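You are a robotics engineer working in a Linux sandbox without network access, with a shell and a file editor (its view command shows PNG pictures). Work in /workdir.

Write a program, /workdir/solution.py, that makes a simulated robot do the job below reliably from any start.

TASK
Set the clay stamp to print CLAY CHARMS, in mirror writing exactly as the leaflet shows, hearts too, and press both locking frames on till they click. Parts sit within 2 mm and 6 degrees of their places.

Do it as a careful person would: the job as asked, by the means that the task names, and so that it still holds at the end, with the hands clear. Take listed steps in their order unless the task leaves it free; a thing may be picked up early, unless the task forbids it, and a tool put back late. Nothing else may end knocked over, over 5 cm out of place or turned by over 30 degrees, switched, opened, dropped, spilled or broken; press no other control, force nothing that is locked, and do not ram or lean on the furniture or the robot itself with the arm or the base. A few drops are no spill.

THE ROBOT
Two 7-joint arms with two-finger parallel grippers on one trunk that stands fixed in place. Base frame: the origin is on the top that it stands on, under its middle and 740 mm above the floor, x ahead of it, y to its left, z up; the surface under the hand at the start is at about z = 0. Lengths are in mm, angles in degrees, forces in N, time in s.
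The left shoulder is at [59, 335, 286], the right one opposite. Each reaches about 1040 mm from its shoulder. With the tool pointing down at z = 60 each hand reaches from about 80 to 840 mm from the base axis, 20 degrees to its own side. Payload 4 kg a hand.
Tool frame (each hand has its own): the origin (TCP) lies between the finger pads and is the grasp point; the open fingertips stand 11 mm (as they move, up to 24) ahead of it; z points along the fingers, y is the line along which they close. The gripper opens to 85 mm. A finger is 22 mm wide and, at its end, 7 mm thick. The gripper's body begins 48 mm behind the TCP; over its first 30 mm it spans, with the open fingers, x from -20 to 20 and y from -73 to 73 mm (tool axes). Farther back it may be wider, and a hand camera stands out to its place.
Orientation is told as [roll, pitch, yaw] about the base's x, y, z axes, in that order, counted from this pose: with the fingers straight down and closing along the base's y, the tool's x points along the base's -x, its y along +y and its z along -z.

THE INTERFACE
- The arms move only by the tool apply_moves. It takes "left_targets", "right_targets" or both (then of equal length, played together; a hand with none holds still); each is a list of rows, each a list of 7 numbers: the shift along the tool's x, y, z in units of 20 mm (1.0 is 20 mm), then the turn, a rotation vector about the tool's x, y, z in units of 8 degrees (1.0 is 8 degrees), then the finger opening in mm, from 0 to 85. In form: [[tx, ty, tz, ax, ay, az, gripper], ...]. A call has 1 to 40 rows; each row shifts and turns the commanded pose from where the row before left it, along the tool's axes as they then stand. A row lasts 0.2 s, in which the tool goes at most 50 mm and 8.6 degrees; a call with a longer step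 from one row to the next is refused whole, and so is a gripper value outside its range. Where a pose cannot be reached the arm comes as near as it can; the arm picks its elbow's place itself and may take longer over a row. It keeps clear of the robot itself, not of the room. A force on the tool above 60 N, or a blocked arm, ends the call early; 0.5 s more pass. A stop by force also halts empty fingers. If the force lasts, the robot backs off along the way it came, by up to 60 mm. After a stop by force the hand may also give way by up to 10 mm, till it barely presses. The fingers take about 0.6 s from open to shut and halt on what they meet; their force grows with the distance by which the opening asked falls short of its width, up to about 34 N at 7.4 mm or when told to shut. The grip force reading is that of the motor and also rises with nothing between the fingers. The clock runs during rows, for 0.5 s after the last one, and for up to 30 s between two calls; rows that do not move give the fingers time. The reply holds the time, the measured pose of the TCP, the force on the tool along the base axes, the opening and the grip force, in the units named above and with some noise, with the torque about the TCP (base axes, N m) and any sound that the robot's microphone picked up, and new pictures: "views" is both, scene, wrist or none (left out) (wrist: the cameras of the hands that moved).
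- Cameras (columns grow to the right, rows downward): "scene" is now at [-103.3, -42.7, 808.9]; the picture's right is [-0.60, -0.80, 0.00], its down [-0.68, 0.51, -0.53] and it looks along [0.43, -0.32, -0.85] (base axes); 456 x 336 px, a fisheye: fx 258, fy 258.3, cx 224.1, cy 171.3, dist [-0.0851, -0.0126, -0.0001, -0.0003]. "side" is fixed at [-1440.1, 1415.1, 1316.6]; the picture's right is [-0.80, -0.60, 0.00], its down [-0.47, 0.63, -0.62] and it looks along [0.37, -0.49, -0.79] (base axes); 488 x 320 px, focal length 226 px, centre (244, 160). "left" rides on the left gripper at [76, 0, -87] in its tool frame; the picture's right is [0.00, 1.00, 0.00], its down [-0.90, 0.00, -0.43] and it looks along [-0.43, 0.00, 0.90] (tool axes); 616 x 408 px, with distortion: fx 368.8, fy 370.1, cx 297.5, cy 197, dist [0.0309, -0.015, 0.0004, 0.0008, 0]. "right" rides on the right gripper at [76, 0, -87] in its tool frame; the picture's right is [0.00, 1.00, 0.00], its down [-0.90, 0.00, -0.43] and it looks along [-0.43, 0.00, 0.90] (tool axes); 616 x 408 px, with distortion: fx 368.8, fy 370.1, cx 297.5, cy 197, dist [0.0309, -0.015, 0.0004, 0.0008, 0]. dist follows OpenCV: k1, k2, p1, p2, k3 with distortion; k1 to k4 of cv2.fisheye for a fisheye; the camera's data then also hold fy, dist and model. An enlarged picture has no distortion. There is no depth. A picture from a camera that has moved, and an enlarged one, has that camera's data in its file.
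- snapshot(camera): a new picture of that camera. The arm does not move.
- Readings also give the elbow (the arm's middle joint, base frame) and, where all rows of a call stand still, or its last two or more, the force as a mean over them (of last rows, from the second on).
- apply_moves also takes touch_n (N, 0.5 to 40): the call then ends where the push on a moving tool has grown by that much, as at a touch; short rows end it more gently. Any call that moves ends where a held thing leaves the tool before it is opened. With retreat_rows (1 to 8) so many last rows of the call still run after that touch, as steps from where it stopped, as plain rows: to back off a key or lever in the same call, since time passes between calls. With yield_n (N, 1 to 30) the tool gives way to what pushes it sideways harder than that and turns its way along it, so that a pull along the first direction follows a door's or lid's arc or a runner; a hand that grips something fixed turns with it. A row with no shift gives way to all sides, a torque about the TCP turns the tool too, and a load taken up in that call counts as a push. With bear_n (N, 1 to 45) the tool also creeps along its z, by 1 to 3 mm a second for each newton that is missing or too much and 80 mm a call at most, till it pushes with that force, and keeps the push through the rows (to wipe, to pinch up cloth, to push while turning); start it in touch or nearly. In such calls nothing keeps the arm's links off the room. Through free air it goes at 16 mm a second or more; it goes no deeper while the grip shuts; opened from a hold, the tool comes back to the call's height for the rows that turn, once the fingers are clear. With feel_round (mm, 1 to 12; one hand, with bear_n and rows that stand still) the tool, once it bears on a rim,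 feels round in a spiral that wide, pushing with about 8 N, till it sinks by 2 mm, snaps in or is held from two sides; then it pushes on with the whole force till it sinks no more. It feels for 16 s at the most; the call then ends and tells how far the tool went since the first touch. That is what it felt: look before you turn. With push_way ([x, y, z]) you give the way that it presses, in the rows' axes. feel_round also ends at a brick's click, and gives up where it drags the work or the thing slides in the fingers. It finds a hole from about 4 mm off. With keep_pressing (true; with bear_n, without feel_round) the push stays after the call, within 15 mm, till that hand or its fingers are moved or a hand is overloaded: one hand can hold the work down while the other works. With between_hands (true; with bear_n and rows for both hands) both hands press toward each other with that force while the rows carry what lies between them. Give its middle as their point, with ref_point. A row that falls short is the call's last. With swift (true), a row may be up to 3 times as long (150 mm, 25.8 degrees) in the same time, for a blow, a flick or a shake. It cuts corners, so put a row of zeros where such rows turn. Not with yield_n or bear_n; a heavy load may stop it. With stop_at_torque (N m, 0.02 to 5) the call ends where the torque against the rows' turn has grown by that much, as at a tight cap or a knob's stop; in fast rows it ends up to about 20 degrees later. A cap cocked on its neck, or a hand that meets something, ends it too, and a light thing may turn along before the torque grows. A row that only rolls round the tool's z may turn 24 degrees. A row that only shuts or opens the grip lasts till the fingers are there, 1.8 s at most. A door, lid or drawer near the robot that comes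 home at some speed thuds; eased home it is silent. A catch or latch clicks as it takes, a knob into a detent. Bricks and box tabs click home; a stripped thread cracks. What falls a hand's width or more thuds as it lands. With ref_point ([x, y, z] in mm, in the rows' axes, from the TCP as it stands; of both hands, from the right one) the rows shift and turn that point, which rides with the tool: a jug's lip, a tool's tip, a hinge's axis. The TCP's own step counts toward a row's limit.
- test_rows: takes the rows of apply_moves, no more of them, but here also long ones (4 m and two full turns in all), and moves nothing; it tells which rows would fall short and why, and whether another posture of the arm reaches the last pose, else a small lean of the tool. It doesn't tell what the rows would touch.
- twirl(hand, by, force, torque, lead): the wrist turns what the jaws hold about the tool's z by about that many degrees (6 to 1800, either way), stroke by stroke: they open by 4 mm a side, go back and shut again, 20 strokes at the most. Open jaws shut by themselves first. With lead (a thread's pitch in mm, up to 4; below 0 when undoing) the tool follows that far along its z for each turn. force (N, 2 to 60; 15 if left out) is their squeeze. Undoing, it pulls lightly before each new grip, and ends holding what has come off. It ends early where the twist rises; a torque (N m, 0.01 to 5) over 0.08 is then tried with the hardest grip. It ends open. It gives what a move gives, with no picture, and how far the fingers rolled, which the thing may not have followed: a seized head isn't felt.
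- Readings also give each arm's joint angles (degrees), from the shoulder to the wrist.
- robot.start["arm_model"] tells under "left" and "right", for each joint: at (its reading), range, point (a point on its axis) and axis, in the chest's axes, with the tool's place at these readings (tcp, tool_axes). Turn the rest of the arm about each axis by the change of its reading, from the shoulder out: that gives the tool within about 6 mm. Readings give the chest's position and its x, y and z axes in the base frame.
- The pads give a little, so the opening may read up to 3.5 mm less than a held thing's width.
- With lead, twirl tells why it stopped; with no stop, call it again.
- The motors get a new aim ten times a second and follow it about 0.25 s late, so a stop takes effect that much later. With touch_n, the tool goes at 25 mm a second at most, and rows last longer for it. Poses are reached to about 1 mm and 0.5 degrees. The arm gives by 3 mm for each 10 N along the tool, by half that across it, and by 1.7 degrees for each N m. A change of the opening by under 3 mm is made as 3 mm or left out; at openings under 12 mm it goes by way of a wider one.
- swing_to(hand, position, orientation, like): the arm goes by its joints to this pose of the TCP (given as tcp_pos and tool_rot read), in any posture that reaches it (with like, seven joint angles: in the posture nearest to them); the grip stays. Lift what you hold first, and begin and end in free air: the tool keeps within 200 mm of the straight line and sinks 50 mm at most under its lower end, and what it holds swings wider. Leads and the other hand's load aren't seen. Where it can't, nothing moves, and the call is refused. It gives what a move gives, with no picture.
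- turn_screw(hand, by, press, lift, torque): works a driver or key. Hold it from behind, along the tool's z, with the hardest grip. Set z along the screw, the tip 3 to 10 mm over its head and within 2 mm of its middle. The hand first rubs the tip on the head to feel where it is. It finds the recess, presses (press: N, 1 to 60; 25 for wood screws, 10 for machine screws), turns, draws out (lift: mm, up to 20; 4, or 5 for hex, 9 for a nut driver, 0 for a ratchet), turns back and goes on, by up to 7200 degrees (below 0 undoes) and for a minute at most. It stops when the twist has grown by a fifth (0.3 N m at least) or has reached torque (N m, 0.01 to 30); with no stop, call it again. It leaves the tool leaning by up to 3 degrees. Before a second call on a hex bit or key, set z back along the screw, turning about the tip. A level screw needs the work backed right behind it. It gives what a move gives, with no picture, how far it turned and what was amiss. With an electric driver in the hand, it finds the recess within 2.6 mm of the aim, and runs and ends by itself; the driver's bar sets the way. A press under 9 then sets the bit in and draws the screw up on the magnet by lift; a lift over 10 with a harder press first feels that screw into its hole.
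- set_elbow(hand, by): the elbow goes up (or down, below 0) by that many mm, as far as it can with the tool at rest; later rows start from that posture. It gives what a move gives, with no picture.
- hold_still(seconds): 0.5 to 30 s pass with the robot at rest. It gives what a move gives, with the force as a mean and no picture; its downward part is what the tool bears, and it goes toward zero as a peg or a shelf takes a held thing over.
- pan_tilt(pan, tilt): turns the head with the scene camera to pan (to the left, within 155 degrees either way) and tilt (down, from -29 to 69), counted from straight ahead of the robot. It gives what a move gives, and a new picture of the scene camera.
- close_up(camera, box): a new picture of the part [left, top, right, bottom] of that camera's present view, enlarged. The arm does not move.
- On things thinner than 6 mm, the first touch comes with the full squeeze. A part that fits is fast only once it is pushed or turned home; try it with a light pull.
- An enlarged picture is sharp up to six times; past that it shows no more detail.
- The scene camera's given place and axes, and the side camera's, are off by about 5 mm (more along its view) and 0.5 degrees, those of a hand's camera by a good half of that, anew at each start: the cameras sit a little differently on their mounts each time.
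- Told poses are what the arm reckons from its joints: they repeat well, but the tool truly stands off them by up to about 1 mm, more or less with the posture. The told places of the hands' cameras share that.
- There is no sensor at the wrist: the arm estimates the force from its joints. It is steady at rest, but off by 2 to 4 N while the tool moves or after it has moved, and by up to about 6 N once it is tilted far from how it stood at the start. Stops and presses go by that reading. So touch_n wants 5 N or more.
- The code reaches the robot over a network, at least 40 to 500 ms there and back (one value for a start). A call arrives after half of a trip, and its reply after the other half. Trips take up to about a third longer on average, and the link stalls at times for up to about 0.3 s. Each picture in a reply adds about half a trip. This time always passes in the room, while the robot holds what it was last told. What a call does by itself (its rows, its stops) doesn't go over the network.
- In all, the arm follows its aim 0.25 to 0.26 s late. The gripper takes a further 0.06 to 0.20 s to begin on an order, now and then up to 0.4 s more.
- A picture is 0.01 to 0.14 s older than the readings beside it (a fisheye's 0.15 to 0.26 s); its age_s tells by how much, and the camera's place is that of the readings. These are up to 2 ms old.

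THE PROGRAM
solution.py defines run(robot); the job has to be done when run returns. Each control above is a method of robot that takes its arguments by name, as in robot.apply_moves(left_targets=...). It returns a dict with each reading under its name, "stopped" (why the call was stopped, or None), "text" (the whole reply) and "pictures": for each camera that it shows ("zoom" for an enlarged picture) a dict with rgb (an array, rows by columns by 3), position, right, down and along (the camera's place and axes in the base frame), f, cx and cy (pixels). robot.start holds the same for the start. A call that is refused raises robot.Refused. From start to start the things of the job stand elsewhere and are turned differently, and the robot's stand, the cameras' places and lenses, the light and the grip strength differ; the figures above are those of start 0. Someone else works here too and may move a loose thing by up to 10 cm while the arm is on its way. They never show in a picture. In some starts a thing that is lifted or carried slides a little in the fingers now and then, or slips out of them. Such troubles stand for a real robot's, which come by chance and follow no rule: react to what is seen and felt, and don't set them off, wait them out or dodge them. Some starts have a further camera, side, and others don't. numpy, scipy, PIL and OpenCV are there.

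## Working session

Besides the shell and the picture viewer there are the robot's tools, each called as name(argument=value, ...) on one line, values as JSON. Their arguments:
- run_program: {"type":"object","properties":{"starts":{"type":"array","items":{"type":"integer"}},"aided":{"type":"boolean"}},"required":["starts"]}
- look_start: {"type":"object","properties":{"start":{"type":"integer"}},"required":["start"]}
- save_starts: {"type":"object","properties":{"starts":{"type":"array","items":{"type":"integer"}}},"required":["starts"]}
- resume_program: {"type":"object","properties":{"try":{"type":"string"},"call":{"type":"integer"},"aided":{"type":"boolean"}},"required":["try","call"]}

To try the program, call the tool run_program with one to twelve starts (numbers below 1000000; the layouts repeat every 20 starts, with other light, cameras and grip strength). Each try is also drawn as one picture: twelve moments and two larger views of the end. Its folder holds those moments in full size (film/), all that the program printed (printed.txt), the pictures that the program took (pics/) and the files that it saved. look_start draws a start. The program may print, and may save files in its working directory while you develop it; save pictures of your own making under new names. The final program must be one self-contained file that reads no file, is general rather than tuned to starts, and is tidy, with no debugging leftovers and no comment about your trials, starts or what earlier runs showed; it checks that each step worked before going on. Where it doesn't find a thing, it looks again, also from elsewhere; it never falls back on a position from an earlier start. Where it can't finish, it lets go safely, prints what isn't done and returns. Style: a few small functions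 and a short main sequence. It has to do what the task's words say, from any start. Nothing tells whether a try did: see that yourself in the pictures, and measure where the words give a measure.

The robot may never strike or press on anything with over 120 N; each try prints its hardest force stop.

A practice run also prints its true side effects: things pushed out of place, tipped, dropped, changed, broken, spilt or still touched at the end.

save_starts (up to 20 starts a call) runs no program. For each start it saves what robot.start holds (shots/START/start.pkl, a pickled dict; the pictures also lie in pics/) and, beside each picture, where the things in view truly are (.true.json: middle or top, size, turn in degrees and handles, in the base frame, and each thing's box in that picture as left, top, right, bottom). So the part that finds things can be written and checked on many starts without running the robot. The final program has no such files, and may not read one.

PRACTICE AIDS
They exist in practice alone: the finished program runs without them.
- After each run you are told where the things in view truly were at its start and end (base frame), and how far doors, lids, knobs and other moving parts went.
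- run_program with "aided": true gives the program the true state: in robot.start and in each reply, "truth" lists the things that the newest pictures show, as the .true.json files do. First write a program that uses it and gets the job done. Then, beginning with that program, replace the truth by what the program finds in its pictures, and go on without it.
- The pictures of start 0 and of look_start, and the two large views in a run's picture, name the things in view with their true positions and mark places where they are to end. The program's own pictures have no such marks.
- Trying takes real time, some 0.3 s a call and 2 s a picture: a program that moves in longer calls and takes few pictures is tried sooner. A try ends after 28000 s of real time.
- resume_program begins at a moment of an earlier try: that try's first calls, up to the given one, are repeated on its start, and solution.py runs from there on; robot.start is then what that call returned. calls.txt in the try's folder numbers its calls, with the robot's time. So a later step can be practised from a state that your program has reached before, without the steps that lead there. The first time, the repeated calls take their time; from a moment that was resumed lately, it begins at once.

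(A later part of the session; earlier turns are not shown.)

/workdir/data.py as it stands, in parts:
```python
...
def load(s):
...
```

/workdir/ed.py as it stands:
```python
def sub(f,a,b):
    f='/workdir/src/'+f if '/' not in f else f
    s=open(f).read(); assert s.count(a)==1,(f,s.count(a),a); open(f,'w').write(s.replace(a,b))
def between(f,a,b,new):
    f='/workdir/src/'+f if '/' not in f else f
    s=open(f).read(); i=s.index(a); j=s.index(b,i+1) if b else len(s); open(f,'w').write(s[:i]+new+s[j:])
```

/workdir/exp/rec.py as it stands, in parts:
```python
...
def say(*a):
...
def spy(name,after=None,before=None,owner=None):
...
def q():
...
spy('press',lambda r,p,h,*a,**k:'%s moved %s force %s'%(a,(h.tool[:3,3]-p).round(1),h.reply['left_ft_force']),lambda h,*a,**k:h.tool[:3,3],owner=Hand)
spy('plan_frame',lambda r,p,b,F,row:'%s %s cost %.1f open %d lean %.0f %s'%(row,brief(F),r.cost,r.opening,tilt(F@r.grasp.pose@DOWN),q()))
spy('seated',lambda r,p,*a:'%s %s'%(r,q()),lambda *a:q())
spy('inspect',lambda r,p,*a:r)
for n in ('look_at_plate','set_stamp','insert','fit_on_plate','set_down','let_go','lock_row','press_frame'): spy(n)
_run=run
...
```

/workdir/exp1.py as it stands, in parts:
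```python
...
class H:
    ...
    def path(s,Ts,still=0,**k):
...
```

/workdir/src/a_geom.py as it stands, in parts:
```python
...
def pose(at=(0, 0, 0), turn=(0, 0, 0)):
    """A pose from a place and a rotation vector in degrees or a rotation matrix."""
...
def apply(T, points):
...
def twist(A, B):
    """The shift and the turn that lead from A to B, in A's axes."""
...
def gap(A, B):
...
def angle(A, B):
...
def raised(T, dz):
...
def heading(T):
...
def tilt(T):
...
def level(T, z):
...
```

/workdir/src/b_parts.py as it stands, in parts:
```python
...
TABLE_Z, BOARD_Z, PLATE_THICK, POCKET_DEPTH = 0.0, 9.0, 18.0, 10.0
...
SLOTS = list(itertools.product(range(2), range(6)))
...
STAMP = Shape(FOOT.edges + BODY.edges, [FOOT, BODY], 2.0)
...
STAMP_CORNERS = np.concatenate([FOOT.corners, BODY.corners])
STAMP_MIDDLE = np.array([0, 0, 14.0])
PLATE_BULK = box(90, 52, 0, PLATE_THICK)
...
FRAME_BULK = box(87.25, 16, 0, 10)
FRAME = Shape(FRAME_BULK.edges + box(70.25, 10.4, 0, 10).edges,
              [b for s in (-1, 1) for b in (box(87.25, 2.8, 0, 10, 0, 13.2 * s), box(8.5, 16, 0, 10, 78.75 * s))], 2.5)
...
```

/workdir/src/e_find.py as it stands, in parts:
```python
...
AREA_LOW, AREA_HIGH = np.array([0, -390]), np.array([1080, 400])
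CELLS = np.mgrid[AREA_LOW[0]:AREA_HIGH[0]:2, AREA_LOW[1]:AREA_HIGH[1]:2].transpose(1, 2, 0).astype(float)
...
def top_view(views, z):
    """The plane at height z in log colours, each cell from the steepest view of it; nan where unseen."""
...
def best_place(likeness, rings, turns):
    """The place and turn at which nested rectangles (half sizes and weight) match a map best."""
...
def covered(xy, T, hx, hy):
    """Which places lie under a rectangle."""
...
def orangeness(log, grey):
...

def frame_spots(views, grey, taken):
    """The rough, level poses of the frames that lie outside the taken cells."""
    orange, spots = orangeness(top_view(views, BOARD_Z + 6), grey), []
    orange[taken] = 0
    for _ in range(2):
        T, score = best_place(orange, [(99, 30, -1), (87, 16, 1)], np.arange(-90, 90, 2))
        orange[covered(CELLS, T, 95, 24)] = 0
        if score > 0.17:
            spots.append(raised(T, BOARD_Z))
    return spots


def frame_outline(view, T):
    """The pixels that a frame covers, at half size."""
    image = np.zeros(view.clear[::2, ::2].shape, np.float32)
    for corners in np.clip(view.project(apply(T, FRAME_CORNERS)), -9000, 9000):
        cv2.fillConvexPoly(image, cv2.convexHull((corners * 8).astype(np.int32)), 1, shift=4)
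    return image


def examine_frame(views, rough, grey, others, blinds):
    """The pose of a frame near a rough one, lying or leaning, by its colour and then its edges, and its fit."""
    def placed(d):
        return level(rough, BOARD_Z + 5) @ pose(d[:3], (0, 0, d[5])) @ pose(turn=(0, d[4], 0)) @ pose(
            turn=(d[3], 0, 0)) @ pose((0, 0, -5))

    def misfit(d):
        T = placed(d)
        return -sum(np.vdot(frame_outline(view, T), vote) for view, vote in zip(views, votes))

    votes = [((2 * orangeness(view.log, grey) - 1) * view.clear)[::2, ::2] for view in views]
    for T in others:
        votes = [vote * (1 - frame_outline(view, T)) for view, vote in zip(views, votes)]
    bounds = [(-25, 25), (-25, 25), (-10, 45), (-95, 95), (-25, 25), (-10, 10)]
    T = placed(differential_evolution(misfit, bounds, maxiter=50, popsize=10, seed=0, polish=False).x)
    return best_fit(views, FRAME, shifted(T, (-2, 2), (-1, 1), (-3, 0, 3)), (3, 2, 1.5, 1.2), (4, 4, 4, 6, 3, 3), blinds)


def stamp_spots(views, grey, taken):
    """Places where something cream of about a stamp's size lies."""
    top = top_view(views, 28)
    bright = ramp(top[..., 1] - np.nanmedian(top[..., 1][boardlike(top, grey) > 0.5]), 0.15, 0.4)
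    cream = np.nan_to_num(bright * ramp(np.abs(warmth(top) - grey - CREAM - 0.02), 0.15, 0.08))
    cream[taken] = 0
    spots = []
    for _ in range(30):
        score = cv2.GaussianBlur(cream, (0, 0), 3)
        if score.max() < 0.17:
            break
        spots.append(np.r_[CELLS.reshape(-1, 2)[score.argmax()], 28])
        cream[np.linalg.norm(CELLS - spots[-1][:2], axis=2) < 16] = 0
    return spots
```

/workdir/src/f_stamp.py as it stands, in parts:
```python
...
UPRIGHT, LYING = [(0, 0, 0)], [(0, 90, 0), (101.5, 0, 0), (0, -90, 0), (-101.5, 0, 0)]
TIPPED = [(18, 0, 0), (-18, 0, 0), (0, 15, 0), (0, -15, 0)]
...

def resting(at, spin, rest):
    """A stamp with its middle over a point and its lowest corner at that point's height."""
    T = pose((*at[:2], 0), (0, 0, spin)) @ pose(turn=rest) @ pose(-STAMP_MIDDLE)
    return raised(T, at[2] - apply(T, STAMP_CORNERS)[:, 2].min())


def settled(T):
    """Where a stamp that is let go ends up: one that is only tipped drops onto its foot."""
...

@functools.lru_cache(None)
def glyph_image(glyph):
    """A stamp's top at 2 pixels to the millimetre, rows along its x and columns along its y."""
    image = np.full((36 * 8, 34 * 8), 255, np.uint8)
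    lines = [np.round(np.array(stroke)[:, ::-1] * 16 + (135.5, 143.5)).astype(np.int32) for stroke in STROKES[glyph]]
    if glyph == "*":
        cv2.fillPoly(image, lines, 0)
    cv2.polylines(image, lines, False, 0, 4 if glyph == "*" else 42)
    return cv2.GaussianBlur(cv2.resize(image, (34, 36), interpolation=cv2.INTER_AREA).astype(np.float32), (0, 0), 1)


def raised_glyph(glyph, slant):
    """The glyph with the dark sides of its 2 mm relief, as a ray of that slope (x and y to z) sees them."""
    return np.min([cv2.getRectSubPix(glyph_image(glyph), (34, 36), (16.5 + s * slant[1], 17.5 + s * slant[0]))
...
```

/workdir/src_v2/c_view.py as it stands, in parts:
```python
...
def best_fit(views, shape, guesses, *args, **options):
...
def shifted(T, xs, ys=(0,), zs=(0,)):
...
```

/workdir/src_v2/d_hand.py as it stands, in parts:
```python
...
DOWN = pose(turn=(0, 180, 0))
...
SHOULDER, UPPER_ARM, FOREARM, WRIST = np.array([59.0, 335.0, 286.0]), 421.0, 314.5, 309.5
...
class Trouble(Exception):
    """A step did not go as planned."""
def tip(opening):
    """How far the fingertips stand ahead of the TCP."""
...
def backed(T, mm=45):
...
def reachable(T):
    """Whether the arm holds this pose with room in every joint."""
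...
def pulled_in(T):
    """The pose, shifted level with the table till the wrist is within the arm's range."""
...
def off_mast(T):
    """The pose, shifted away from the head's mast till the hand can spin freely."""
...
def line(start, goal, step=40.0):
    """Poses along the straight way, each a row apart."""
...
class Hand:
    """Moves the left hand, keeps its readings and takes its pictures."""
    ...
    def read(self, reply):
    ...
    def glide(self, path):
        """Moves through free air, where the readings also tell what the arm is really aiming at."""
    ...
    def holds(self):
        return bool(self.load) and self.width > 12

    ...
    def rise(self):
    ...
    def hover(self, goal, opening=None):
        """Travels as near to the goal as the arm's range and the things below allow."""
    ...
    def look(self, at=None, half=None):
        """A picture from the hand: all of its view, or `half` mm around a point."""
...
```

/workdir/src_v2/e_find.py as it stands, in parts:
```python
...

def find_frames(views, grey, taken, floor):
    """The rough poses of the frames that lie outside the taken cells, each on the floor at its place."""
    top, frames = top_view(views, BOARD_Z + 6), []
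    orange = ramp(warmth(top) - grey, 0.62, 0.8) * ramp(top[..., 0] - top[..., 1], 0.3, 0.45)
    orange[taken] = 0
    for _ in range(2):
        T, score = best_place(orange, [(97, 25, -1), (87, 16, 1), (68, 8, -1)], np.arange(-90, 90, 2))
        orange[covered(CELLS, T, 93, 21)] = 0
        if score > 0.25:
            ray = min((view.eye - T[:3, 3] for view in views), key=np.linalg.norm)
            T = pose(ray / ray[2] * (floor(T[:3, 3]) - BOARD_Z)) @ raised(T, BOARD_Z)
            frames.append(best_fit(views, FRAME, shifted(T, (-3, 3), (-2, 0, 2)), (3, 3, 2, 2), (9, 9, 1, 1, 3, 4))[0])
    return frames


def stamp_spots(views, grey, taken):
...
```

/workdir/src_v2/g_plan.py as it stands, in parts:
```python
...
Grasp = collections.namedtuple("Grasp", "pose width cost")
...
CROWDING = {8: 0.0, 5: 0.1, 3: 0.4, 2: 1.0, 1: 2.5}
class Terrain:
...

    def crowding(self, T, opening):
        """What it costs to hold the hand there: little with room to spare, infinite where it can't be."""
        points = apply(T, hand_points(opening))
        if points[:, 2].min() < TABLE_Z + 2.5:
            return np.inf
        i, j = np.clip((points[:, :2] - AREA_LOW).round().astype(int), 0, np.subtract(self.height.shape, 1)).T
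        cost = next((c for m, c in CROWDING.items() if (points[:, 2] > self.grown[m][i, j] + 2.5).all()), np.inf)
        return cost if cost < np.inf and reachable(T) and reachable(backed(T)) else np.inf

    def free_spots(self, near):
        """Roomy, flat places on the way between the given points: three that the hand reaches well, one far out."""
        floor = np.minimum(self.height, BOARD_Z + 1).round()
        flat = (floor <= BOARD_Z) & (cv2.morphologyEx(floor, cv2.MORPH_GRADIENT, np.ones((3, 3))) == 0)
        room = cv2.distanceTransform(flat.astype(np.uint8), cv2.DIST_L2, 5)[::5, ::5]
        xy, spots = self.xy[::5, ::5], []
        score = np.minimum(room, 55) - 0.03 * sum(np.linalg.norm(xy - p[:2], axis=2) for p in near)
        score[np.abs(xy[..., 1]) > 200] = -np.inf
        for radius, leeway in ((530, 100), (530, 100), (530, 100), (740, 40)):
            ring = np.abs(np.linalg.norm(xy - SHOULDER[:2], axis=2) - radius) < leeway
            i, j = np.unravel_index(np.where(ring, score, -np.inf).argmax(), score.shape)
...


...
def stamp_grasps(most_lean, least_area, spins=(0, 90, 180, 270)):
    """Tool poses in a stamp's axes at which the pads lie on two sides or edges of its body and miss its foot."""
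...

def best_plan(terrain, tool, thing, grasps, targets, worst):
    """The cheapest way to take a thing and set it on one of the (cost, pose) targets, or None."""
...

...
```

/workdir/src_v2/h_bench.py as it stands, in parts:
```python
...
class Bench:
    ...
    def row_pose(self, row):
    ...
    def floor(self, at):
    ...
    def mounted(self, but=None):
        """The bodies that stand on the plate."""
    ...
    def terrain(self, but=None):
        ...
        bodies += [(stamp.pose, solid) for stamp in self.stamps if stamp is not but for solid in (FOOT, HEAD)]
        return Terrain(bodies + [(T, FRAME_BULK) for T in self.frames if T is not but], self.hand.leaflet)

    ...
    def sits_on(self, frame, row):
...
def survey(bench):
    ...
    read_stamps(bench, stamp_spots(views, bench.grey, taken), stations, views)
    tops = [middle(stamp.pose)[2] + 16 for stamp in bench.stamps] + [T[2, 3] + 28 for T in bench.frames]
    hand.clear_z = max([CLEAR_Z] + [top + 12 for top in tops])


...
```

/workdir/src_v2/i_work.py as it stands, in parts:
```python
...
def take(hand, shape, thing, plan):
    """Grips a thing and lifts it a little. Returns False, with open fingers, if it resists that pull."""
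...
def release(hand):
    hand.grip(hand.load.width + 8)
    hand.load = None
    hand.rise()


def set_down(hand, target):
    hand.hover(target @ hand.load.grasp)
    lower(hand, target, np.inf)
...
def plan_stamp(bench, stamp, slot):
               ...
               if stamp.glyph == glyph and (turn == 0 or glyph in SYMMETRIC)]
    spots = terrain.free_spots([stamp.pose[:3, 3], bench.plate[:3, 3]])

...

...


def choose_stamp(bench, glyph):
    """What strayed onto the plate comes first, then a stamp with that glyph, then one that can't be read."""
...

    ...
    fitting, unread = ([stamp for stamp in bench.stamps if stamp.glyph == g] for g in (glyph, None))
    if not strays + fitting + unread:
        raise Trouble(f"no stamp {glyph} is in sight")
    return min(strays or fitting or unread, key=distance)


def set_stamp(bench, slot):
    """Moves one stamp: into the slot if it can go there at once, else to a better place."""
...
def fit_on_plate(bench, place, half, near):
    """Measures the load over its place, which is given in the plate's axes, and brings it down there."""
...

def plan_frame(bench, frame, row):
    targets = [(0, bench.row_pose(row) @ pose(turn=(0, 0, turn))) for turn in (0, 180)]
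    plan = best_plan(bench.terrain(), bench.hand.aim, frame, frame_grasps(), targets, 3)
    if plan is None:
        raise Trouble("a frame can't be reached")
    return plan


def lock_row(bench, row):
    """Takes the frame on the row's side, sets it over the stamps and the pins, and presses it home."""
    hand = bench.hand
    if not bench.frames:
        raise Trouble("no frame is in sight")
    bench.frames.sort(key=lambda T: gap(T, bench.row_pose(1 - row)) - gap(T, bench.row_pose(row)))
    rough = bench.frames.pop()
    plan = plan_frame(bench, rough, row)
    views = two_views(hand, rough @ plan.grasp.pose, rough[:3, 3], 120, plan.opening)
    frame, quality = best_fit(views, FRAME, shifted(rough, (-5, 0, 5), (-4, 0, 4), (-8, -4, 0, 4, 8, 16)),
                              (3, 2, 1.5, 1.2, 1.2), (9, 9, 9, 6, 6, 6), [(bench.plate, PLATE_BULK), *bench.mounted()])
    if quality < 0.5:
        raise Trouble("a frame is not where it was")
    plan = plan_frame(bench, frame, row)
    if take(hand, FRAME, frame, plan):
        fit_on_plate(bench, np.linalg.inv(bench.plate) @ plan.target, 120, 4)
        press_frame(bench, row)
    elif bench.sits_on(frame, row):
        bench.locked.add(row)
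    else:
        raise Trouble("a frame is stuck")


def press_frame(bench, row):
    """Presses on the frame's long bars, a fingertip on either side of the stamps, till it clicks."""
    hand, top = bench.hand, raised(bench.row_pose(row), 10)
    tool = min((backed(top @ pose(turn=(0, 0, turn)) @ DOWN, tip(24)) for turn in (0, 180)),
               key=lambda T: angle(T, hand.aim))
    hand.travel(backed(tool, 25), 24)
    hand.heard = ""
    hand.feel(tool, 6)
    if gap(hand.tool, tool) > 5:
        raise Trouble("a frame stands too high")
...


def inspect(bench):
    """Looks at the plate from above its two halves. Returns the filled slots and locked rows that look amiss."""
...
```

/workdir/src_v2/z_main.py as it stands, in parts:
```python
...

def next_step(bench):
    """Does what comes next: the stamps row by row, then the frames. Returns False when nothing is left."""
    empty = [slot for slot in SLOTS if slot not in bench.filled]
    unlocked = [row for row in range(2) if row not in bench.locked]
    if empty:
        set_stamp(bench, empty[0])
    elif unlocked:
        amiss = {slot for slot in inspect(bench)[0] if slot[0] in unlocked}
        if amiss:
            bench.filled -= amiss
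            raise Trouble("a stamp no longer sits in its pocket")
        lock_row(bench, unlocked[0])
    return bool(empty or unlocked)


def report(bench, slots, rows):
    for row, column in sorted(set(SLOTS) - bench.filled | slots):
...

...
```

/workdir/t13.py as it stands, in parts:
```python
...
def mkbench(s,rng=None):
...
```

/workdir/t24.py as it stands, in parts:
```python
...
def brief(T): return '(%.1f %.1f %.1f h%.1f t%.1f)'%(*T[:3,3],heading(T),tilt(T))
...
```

```bash
cd /workdir && python - <<'E'
from ed import *
between('e_find.py','def frame_spots(','def frame_outline(','''def find_frames(views, grey, taken, floor):
    """The rough poses of the frames that lie outside the taken cells, each as if flat on the floor at its place."""
    orange, frames = orangeness(top_view(views, BOARD_Z + 6), grey), []
    orange[taken] = 0
    for _ in range(2):
        T, score = best_place(orange, [(97, 25, -1), (87, 16, 1), (68, 8, 0)], np.arange(-90, 90, 2))
        orange[covered(CELLS, T, 95, 23)] = 0
        if score > 0.25:
            ray = min((view.eye - T[:3, 3] for view in views), key=np.linalg.norm)
            T = pose(ray / ray[2] * (floor(T[:3, 3]) - BOARD_Z)) @ raised(T, BOARD_Z)
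            frames.append(best_fit(views, FRAME, shifted(T, (-3, 3), (-2, 0, 2)), (3, 3, 2, 2), (9, 9, 1, 1, 3, 4))[0])
    return frames


''')
between('e_find.py','def examine_frame(','def stamp_spots(','''def examine_frame(views, rough, grey, others, blinds):
    """The pose and fit of a frame that lies or leans near a rough pose: by its colour first, then by its edges."""
    def placed(d):
        turn = Rotation.from_euler("xyz", d[3:], degrees=True).as_matrix()
        return level(rough, BOARD_Z + 5) @ pose(d[:3], turn) @ pose((0, 0, -5))

    def votes(view):
        free = view.clear[::2, ::2] * np.prod([1 - frame_outline(view, T) for T in others], 0, np.float32)
        return (cv2.GaussianBlur(orangeness(view.log[::2, ::2], grey), (0, 0), 1.5) - 0.4) * free

    def misfit(d):
        return -sum(np.vdot(frame_outline(view, placed(d)), vote) for view, vote in voted)

    voted = [(view, votes(view)) for view in views]
    bounds = [(-25, 25), (-25, 25), (-10, 50), (-100, 100), (-25, 25), (-12, 12)]
    searches = [differential_evolution(misfit, bounds, popsize=10, recombination=0.95, seed=seed, polish=False)
                for seed in range(3)]
    T = placed(min(searches, key=lambda search: search.fun).x)
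    return best_fit(views, FRAME, shifted(T, (-2, 0, 2), (0,), (-2, 0, 2)), (2, 1.5, 1, 1), (4, 4, 4, 4, 3, 3), blinds)


''')
sub('f_stamp.py','''def resting(at, spin, rest):
    """A stamp with its middle over a point and its lowest corner at that point's height."""
    T = pose((*at[:2], 0), (0, 0, spin)) @ pose(turn=rest) @ pose(-STAMP_MIDDLE)
    return raised(T, at[2] - apply(T, STAMP_CORNERS)[:, 2].min())


''','')
sub('g_plan.py','''    def crowding(self, T, opening):''','''    def over(self, points, margin, room):
        """Whether all points lie by `room` above what is within `margin` of them."""
        i, j = np.clip((points[:, :2] - AREA_LOW).round().astype(int), 0, np.subtract(self.height.shape, 1)).T
        return (points[:, 2] > self.grown[margin][i, j] + room).all()

    def crowding(self, T, opening):''')
sub('g_plan.py','''        i, j = np.clip((points[:, :2] - AREA_LOW).round().astype(int), 0, np.subtract(self.height.shape, 1)).T
        cost = next((c for m, c in CROWDING.items() if (points[:, 2] > self.grown[m][i, j] + 2.5).all()), np.inf)
''','''        cost = next((c for margin, c in CROWDING.items() if self.over(points, margin, 2.5)), np.inf)
''')
sub('g_plan.py','''        return spots

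''','''        return spots

    def stages(self, spots, corners, rests, cost=0):
        """The (cost, pose) ways to rest a part on the spots, best not leaning along the arm."""
        found = []
        for (k, spot), spin, rest in itertools.product(enumerate(spots), range(0, 360, 30), rests):
            T = pose(spot, (0, 0, spin)) @ pose(turn=rest) @ pose(-corners.mean(0))
            T = raised(T, spot[2] - apply(T, corners)[:, 2].min())
            found.append((cost + 0.2 * k + 0.005 * abs(T[:2, 2] @ (T[:2, 3] - SHOULDER[:2])), T))
        return found

''')
between('g_plan.py','@functools.lru_cache(None)\ndef frame_grasps','def best_plan(','''@functools.lru_cache(None)
def frame_grasps(holds):
    """Tool poses in a frame's axes for these holds, best a little toward the camera's end."""
    grasps = []
    for (y, z, roll, width), spin, lean, slide in itertools.product(holds, (0, 180), range(-24, 25, 8),
                                                                    range(-50, 51, 10)):
        G = pose((slide, y, z), (roll, 0, 0)) @ pose((0, 0, 11 * abs(np.sin(np.radians(lean))))) @ DOWN
        G = pose(turn=(0, 0, spin)) @ backed(G @ pose(turn=(0, lean, 0)), tip(width))
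        grasps.append(Grasp(G, width, abs(slide + 10) / 40 + abs(lean) / 16))
    return grasps


''')
sub('g_plan.py','''1: 2.5}
''','''1: 2.5}

# Holds on a frame: the y and z of the fingertips, the roll of the tool and the width between the pads.
ACROSS = ((0, 3.4, 0, 32),)
BY_A_BAR = ((13.2, 3.4, 0, 6), (-13.2, 3.4, 0, 6), (6, 5, -90, 10), (-6, 5, 90, 10))
''')
s=open('src/g_plan.py').read().rstrip('\n')+'''


def first_plan(terrain, tool, thing, options):
    """The plan for the first of the (targets, grasps) options that has one, a roomy one before a tight one."""
    for worst, (targets, grasps) in itertools.product((1.3, 3), options):
        plan = best_plan(terrain, tool, thing, grasps, targets, worst) if targets else None
        if plan:
            return plan, targets is options[0][0]
    raise Trouble("a part can't be reached")
'''
open('src/g_plan.py','w').write(s)
between('i_work.py','    spots = terrain.free_spots([stamp.pose','def choose_stamp(','''    stages = functools.partial(terrain.stages, terrain.free_spots([stamp.pose, bench.plate]), STAMP_CORNERS)
    fallen = tilt(stamp.pose) > 25
    return first_plan(terrain, tool, stamp.pose, [
        (pockets, stamp_grasps(20, 170)),
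        (stages(UPRIGHT) + stages(TIPPED if fallen else [], 0.4), stamp_grasps(100, 80)),
        (stages(LYING if fallen else []), stamp_grasps(100, 80)),
        (stages(UPRIGHT), stamp_grasps(100, 80, (43.5, 136.5, 223.5, 316.5)))])


''')
sub('g_plan.py','sum(np.linalg.norm(xy - p[:2], axis=2) for p in near)','sum(np.linalg.norm(xy - T[:2, 3], axis=2) for T in near)')
sub('g_plan.py','between the given points','between the given poses')
sub('i_work.py','''    if not strays + fitting + unread:
        raise Trouble''','''    if not strays + fitting + unread:
        bench.stamps = []
        recheck(bench)
        raise Trouble''')
sub('i_work.py','''    hand.load = None
    hand.rise()


def set_down''','''    hand.load = None
    hand.glide(line(hand.aim, backed(hand.aim, 15), 15))
    hand.rise()


def set_down''')
between('i_work.py','def plan_frame(','def press_frame(','''def plan_frame(bench, frame, row):
    """A plan that puts the frame on the row, if one is given, else one that lays it where it can be taken better."""
    terrain = bench.terrain()
    seats = [(0, bench.row_pose(row) @ pose(turn=(0, 0, turn))) for turn in (0, 180) if row is not None]
    spots = terrain.free_spots([frame, bench.plate])
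    stages = [(cost, T) for roll in (0, -30, 30, -55, 55)
              for cost, T in terrain.stages(spots, FRAME_BULK.corners, [(roll, 0, 0)], abs(roll) / 30)
              if terrain.over(apply(T, FRAME.points), 8, -1)]
    return first_plan(terrain, bench.hand.aim, frame,
                      [(seats, frame_grasps(ACROSS)), (stages, frame_grasps(ACROSS + BY_A_BAR))])


def look_at_frame(bench, rough):
    """The frame's pose, from two pictures taken side by side across it."""
    hand, views = bench.hand, []
    tool = min((level(rough, rough[2, 3] + 105) @ pose((0, 0, 0), (0, 0, turn)) @ DOWN for turn in (0, 180)),
               key=lambda T: angle(T, hand.aim) + 999 * (not reachable(pulled_in(T))))
    inward = np.sign(tool[:3, 1] @ (SHOULDER - tool[:3, 3]))
    for aside in (70, 0):
        hand.hover(off_mast(pulled_in(tool @ pose((-20, 0, 0))) @ pose((0, inward * aside, 0))), 85)
        views.append(hand.look())
    others = bench.frames + [bench.row_pose(row) for row in bench.locked]
    frame, quality = examine_frame(views, rough, bench.grey, others, [(bench.plate, PLATE_BULK), *bench.mounted()])
    if quality < 0.5:
        raise Trouble("a frame is not where it was")
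    return frame


def set_frame(bench, rough, row):
    """Moves one frame: onto the row and home if it can go there at once, else to a better place."""
    hand, bench.frames = bench.hand, [T for T in bench.frames if T is not rough]
    frame = look_at_frame(bench, rough)
    plan, direct = plan_frame(bench, frame, row)
    if not take(hand, FRAME, frame, plan):
        rows = {row for row in range(2) if bench.sits_on(frame, row)}
        if not rows:
            raise Trouble("a frame is stuck")
        bench.locked |= rows
    elif direct:
        fit_on_plate(bench, np.linalg.inv(bench.plate) @ plan.target, 120, 4)
        press_frame(bench, row)
    else:
        set_down(hand, plan.target)
        bench.frames.append(level(plan.target, bench.floor(plan.target[:3, 3])))


def choose_frame(bench, row):
    """The frame that lies farthest to the row's side."""
    if not bench.frames:
        raise Trouble("no frame is in sight")
    return min(bench.frames, key=lambda T: gap(T, bench.row_pose(row)) - gap(T, bench.row_pose(1 - row)))


''')
s=open('src/i_work.py').read().rstrip('\n')+'''


def recheck(bench):
    """Makes sure that the stamps of the open rows still sit in their pockets."""
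    amiss = {slot for slot in inspect(bench)[0] if slot[0] not in bench.locked}
    if amiss:
        bench.filled -= amiss
        raise Trouble("a stamp no longer sits in its pocket")
'''
open('src/i_work.py','w').write(s)
between('z_main.py','def next_step(','def report(','''def next_step(bench):
    """Clears the plate, sets the stamps row by row, then the frames. Returns False when nothing is left."""
    strays = [T for T in bench.frames if covered(apply(T, FRAME.points)[:, :2], bench.plate, 88, 50).any()]
    empty = [slot for slot in SLOTS if slot not in bench.filled]
    unlocked = [row for row in range(2) if row not in bench.locked]
    if strays:
        set_frame(bench, strays[0], None)
    elif empty:
        set_stamp(bench, empty[0])
    elif unlocked:
        recheck(bench)
        set_frame(bench, choose_frame(bench, unlocked[0]), unlocked[0])
    return bool(empty or unlocked)


''')
sub('d_hand.py','self.width > 12','self.width > 0.6 * self.load.width')
sub('h_bench.py','T[2, 3] + 28 for T','T[2, 3] + 36 for T')
sub('h_bench.py','for T in self.frames if T is not but]','for T in self.frames]')
sub('i_work.py','pose((0, 0, 0), (0, 0, turn)) @ DOWN for turn','pose(turn=(0, 0, turn)) @ DOWN for turn')
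sub('exp/rec.py',"spy('plan_frame',lambda r,p,b,F,row:'%s %s cost %.1f open %d lean %.0f %s'%(row,brief(F),r.cost,r.opening,tilt(F@r.grasp.pose@DOWN),q()))",
"spy('plan_frame',lambda r,p,b,F,row:'%s %s direct=%s cost %.1f open %d lean %.0f -> %s'%(row,brief(F),r[1],r[0].cost,r[0].opening,tilt(F@r[0].grasp.pose@DOWN),brief(r[0].target)))\nspy('examine_frame',lambda r,p,*a:'%s q%.2f'%(brief(r[0]),r[1]))")
sub('exp/rec.py',"'lock_row'","'set_frame','look_at_frame'")
E
grep -n "resting\|lock_row" src/*.py; cat build.py; cat t13.py | head -30; cat t24.py
```

```text
import sys,glob,os
# usage: build.py letters [extra files...]
letters=sys.argv[1]
out=''.join(open(f).read() for f in sorted(glob.glob('/workdir/src/*.py')) if letters=='all' or os.path.basename(f)[0] in letters)
for f in sys.argv[2:]: out+='\n\n'+open(f).read()
open('/workdir/solution.py','w').write(out)
print(len(out.splitlines()),'lines')
from lay import *
load_src(globals(),'abcdefghi')
def mkbench(s,rng=None):
    b=Bench.__new__(Bench); b.filled=set(); b.locked=set(); b.stamps=[]; b.frames=[]
    class H: pass
    b.hand=H(); b.board=pose((470,-30,0)); b.plate=pose((470,-40,9),(0,0,180)); b.hand.leaflet=np.array([646,-204.]); b.hand.aim=tool_pose((470,-40,100),180)
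    for t in truth(s):
        c=np.array(t['centre']); n=t['name'].split()
        if t['size'][0]==180: b.plate=pose((*c[:2],9),(0,0,t['yaw']))
        elif t['size'][0]==800: b.board=pose((*c[:2],0),(0,0,t['yaw']))
        elif n[-1]=='frame': b.frames.append(pose(c-(0,0,5),(0,0,t['yaw'])))
        elif n[-1]=='stamp':
            g=n[1].upper() if n[0]=='letter' else '*'
            yaw=t['yaw'] if rng is None else rng.uniform(0,360)
            rest={0:(0,0,0),90:(0,90,0),101:(101.5,0,0)}.get(t['tilt'],(t['tilt'],0,0))
            T=pose(c,(0,0,yaw))@pose(turn=rest)@pose(-STAMP_MIDDLE)
            b.stamps.append(Stamp(T,g))
    return b
if __name__=='__main__':
  for s in eval(sys.argv[1]):
    b=mkbench(s); out=[]; t0=time.time(); tm=0
    for slot in SLOTS:
        g=LAYOUT[slot[0]][slot[1]]
        for k in range(5):
            c=[x for x in b.stamps if x.glyph==g]
            if not c: out.append(g+'?'); b.filled.add(slot); break
            st=min(c,key=lambda x:tilt(x.pose)*10+gap(x.pose,b.plate)); t1=time.time()
            try: plan,direct=plan_stamp(b,st,slot)
            except Trouble as e: out.append('%s FAIL %s'%(g,st.pose[:3,3])); break
            tm=max(tm,time.time()-t1)
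from cases import *
load_src(globals(),'abcdefgh')
def brief(T): return '(%.1f %.1f %.1f h%.1f t%.1f)'%(*T[:3,3],heading(T),tilt(T))
mode=sys.argv[1]
for d in sys.argv[2:]:
    log=pickle.load(open(d+'/log.pkl','rb')); ev=parse(d); mount=mount_of(globals(),ev); same=0
    b=Bench.__new__(Bench); b.filled=set(); b.locked=set(); b.board=pose((470,-30,0)); slot=None
    b.plate=briefs(globals(),[e[2] for e in ev if e[1]=='survey'][0])[0][0]
    idx=[i for i in range(len(log)) if log[i][0]=='close_up'][:4]
    b.grey=np.nanpercentile(warmth(top_view([mkview(globals(),d,log,i,mount) for i in idx],0)),30)
    for n,what,rest in ev:
        if what=='survey': b.plate=briefs(globals(),rest)[0][0]
        if what=='plan_stamp': slot=eval(rest[:6])
        if what=='seated' and rest.startswith('True') and n<420: b.filled.add(slot)
        if what=='examine' and rest[0] in mode:
            views=[mkview(globals(),d,log,last_pic(log,n,k),mount) for k in ((1,0) if rest[0]=='2' else (0,))]
            old=briefs(globals(),rest)
            c=np.array(views[0].rgb.shape[1::-1])/2
            if old and np.abs(views[0].project(old[0][0][:3,3]+(0,0,14))-c).max()>60: c=views[0].project(old[0][0][:3,3]+(0,0,14))
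            at=views[0].locate(c,23)
            if covered(at[:2],b.plate,92,54): at=views[0].locate(c,41)
            f=set(b.filled)
            if at[2]>30: b.filled.discard(slot)
            r=b.examine(views,at); b.filled=f
            if (r is None)==(not old) and (r is None or (np.linalg.norm(r.pose[:3,3]-old[0][0][:3,3])<1.2 and abs(tilt(r.pose)-old[0][1])<3 and repr(r.glyph) in rest[:8])): same+=1
            else: print(d[-7:],n,rest,'=>',r and (r.glyph,brief(r.pose)),flush=True)
    print(d,'same',same)
```

```bash
cd /workdir && sed -n 30,60p t13.py; cat > t38.py <<'E'
from t13 import *
def brief(T): return '(%.0f %.0f %.0f h%.0f t%.0f)'%(*T[:3,3],heading(T),tilt(T))
b=mkbench(11); b.stamps=[s for s in b.stamps if s.glyph in 'ET']; b.filled=set(SLOTS); b.frames=[]
def P(c,r): return pose(c,Rotation.from_euler('xyz',r,degrees=True).as_matrix())@pose((0,0,-5))
for name,T,row in [('lean',P((461.7,33.3,22.5),(-35,0,4)),1),('edge',P((535.6,-186.8,12.2),(8,4.5,-22)),0),('flat',P((470,70,14),(0,0,0)),1),
    ('wall',P((470,30,14),(0,0,0)),1),('wall-',P((470,-110,14),(0,0,0)),0),('lean-',P((470,-114,22.5),(35,0,4)),0),('onedge',P((470,60,25),(90,0,10)),1),('onedge-',P((470,-140,25),(90,0,10)),0),
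    ('steep',P((470,22,25),(-70,0,0)),1),('top',P((470,-40,50),(0,0,20)),None),('mid',P((470,-40,44),(90,0,0)),None),('seat',P((470,-14,32),(0,0,0)),None),('skew',P((480,-14,41),(0,6,0)),None),
    ('far',P((600,-230,5),(0,0,40)),0),('far2',P((560,-250,5),(0,0,0)),0),('far3',P((590,-170,14),(0,0,50)),0)]:
    t=time.time()
    try:
        p,d=plan_frame(b,T,row); print(name,d,'cost %.1f w%d open %d lean %.0f'%(p.cost,p.grasp.width,p.opening,tilt(T@p.grasp.pose@DOWN)),brief(p.target),'%.1fs'%(time.time()-t))
    except Trouble as e: print(name,e,'%.1fs'%(time.time()-t))
E
export OMP_NUM_THREADS=1; python t38.py > a.txt 2>&1 & python t24.py 12 runs/021_start{56,52,57} > b.txt 2>&1; wait; cat a.txt b.txt
```

```text
            tm=max(tm,time.time()-t1)
            b.stamps=[x for x in b.stamps if x is not st]
            lean=tilt(st.pose@plan.grasp.pose@DOWN); b.hand.aim=plan.target@plan.grasp.pose
            out.append('%s%s%.1f%s'%(g,'' if direct else '>%d>'%tilt(plan.target),plan.cost,'/%d'%lean if lean>2 else ''))
            if direct: b.filled.add(slot); break
            b.stamps.append(Stamp(settled(plan.target),g))
    print(s,' '.join(out),'| %.0fs max %.1f'%(time.time()-t0,tm),flush=True)
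lean False cost 0.6 w6 open 18 lean 35 (465 65 9 h0 t0) 0.8s
edge True cost 1.0 w32 open 44 lean 9 (470 -66 27 h0 t0) 0.2s
flat True cost 0.1 w32 open 44 lean 0 (470 -14 27 h0 t0) 0.1s
wall False cost 0.0 w6 open 18 lean 0 (470 65 9 h0 t0) 0.5s
wall- False cost 0.1 w6 open 18 lean 0 (330 -120 9 h-60 t0) 0.4s
lean- False cost 2.4 w6 open 18 lean 38 (330 -120 9 h90 t0) 1.1s
onedge False cost 2.7 w10 open 22 lean 0 (577 69 22 h-30 t55) 0.6s
onedge- False cost 2.5 w10 open 22 lean 0 (334 -118 22 h-60 t55) 0.5s
steep a part can't be reached 0.8s
top False cost 0.2 w32 open 44 lean 0 (320 -40 9 h90 t0) 0.2s
mid False cost 2.6 w10 open 22 lean 0 (324 -38 22 h-60 t55) 0.6s
seat False cost 0.1 w32 open 44 lean 0 (470 65 9 h0 t0) 0.2s
skew False cost 0.0 w32 open 44 lean 6 (580 65 9 h0 t0) 0.2s
far a part can't be reached 2.6s
far2 True cost 1.6 w32 open 44 lean 16 (470 -66 27 h0 t0) 0.2s
far3 a part can't be reached 0.9s
start56 69 2 ('A', '(846.8 -96.5 9.0 h175.3 t0.0)') q0.91 => ('Y', '(846.8 -96.5 9.0 h-4.7 t0.0)')
runs/021_start56 same 66
start52 262 2 (None, '(312.0 -111.3 19.0 h29.7 t89.9)') q0.91 => None
runs/021_start52 same 33
start57 180 2 (None, '(326.1 128.5 9.9 h98.1 t84.8)') q0.88 => None
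start57 281 2 (None, '(305.0 -193.5 14.4 h23.1 t101.7)') q0.96 => (None, '(313.5 -215.0 27.2 h-163.1 t110.9)')
start57 301 2 (None, '(317.0 -127.0 23.3 h119.9 t101.4)') q0.92 => None
runs/021_start57 same 31
```

```bash
cd /workdir && python - <<'E'
from ed import *
sub('g_plan.py','BY_A_BAR = ((13.2, 3.4, 0, 6), (-13.2, 3.4, 0, 6), (6, 5, -90, 10), (-6, 5, 90, 10))',
'''BY_A_BAR = tuple((side * y, z, side * roll, width) for side in (-1, 1)
                 for y, z, roll, width in ((13.2, 3.4, 0, 6), (12.6, 6.3, -15, 6), (10, 5, -90, 10)))''')
sub('g_plan.py','abs(slide + 10) / 40 + abs(lean) / 16))','abs(slide + 10) / 40 + abs(lean) / 16 + bool(roll)))')
E
sed 's#/workdir/src/#/workdir/src_v2/#' dev.py > /tmp/dev.py; mkdir -p /tmp/old && cp /tmp/dev.py data.py cases.py t24.py /tmp/old/
export OMP_NUM_THREADS=1; python t38.py > a.txt 2>&1 & (cd /tmp/old && python t24.py 2 /workdir/runs/021_start{52,57} > /workdir/b.txt 2>&1); wait; tail -9 a.txt; cat b.txt
```

```text
onedge- False cost 3.5 w10 open 22 lean 0 (334 -118 22 h-60 t55) 0.5s
steep False cost 2.7 w6 open 18 lean 55 (575 65 9 h0 t0) 0.3s
top False cost 0.2 w32 open 44 lean 0 (320 -40 9 h90 t0) 0.2s
mid False cost 3.6 w10 open 22 lean 0 (324 -38 22 h-60 t55) 0.5s
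seat False cost 0.1 w32 open 44 lean 0 (470 65 9 h0 t0) 0.1s
skew False cost 0.0 w32 open 44 lean 6 (580 65 9 h0 t0) 0.2s
far False cost 1.6 w6 open 13 lean 15 (610 40 9 h0 t0) 0.7s
far2 True cost 1.6 w32 open 44 lean 16 (470 -66 27 h0 t0) 0.2s
far3 False cost 1.6 w6 open 13 lean 15 (610 40 9 h90 t0) 0.4s
start52 262 2 (None, '(312.0 -111.3 19.0 h29.7 t89.9)') q0.91 => None
/workdir/runs/021_start52 same 16
start57 180 2 (None, '(326.1 128.5 9.9 h98.1 t84.8)') q0.88 => None
start57 281 2 (None, '(305.0 -193.5 14.4 h23.1 t101.7)') q0.96 => (None, '(313.5 -215.0 27.2 h-163.1 t110.9)')
start57 301 2 (None, '(317.0 -127.0 23.3 h119.9 t101.4)') q0.92 => None
/workdir/runs/021_start57 same 16
```

```bash
cd /workdir && cat > exp/drop.py <<'E'
# practice only: lets go of loads in mid-carry
DROPS={'STAMP':[3,0.25],'FRAME':[3,0.9]}
DROP={'rows':None,'rng':None}
_take2=take
def take(hand,shape,thing,plan):
    if DROP['rng'] is None: DROP['rng']=np.random.default_rng(int(abs(np.sum(hand.mount))*1e6)%99991)
    r=_take2(hand,shape,thing,plan); d=DROPS['STAMP' if shape is STAMP else 'FRAME']; DROP['rows']=None
    if r and d[0]>0 and plan.grasp.width>12 and DROP['rng'].random()<d[1]: DROP['rows']=int(DROP['rng'].integers(2,26 if shape is STAMP else 19)); DROP['d']=d
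    return r
_follow=Hand.follow
def follow(self,path,still=0,**o):
    if self.load and DROP['rows'] is not None and not o and path and self.opening==0:
        if len(path)<=DROP['rows']: DROP['rows']-=len(path)
        else:
            k=DROP['rows']; DROP['rows']=None; DROP['d'][0]-=1; rows=[]
            for i,T in enumerate(path[:k+1]+[path[k]]*2):
                rows.append([*(twist(self.aim,T)/(20,20,20,8,8,8)).tolist(),0.0 if i<k else self.load.width+25.0]); self.aim=T
            self.read(self.robot.apply_moves(left_targets=rows,views='none')); self.aim=self.tool
            say('DROPPED at',brief(self.tool@np.linalg.inv(self.load.grasp)))
            self.reply=dict(self.reply,stopped='test drop'); return False
    return _follow(self,path,still,**o)
Hand.follow=follow
E
python build.py all exp/rec.py exp/drop.py && python -c "import solution"
```

```text
1492 lines
```

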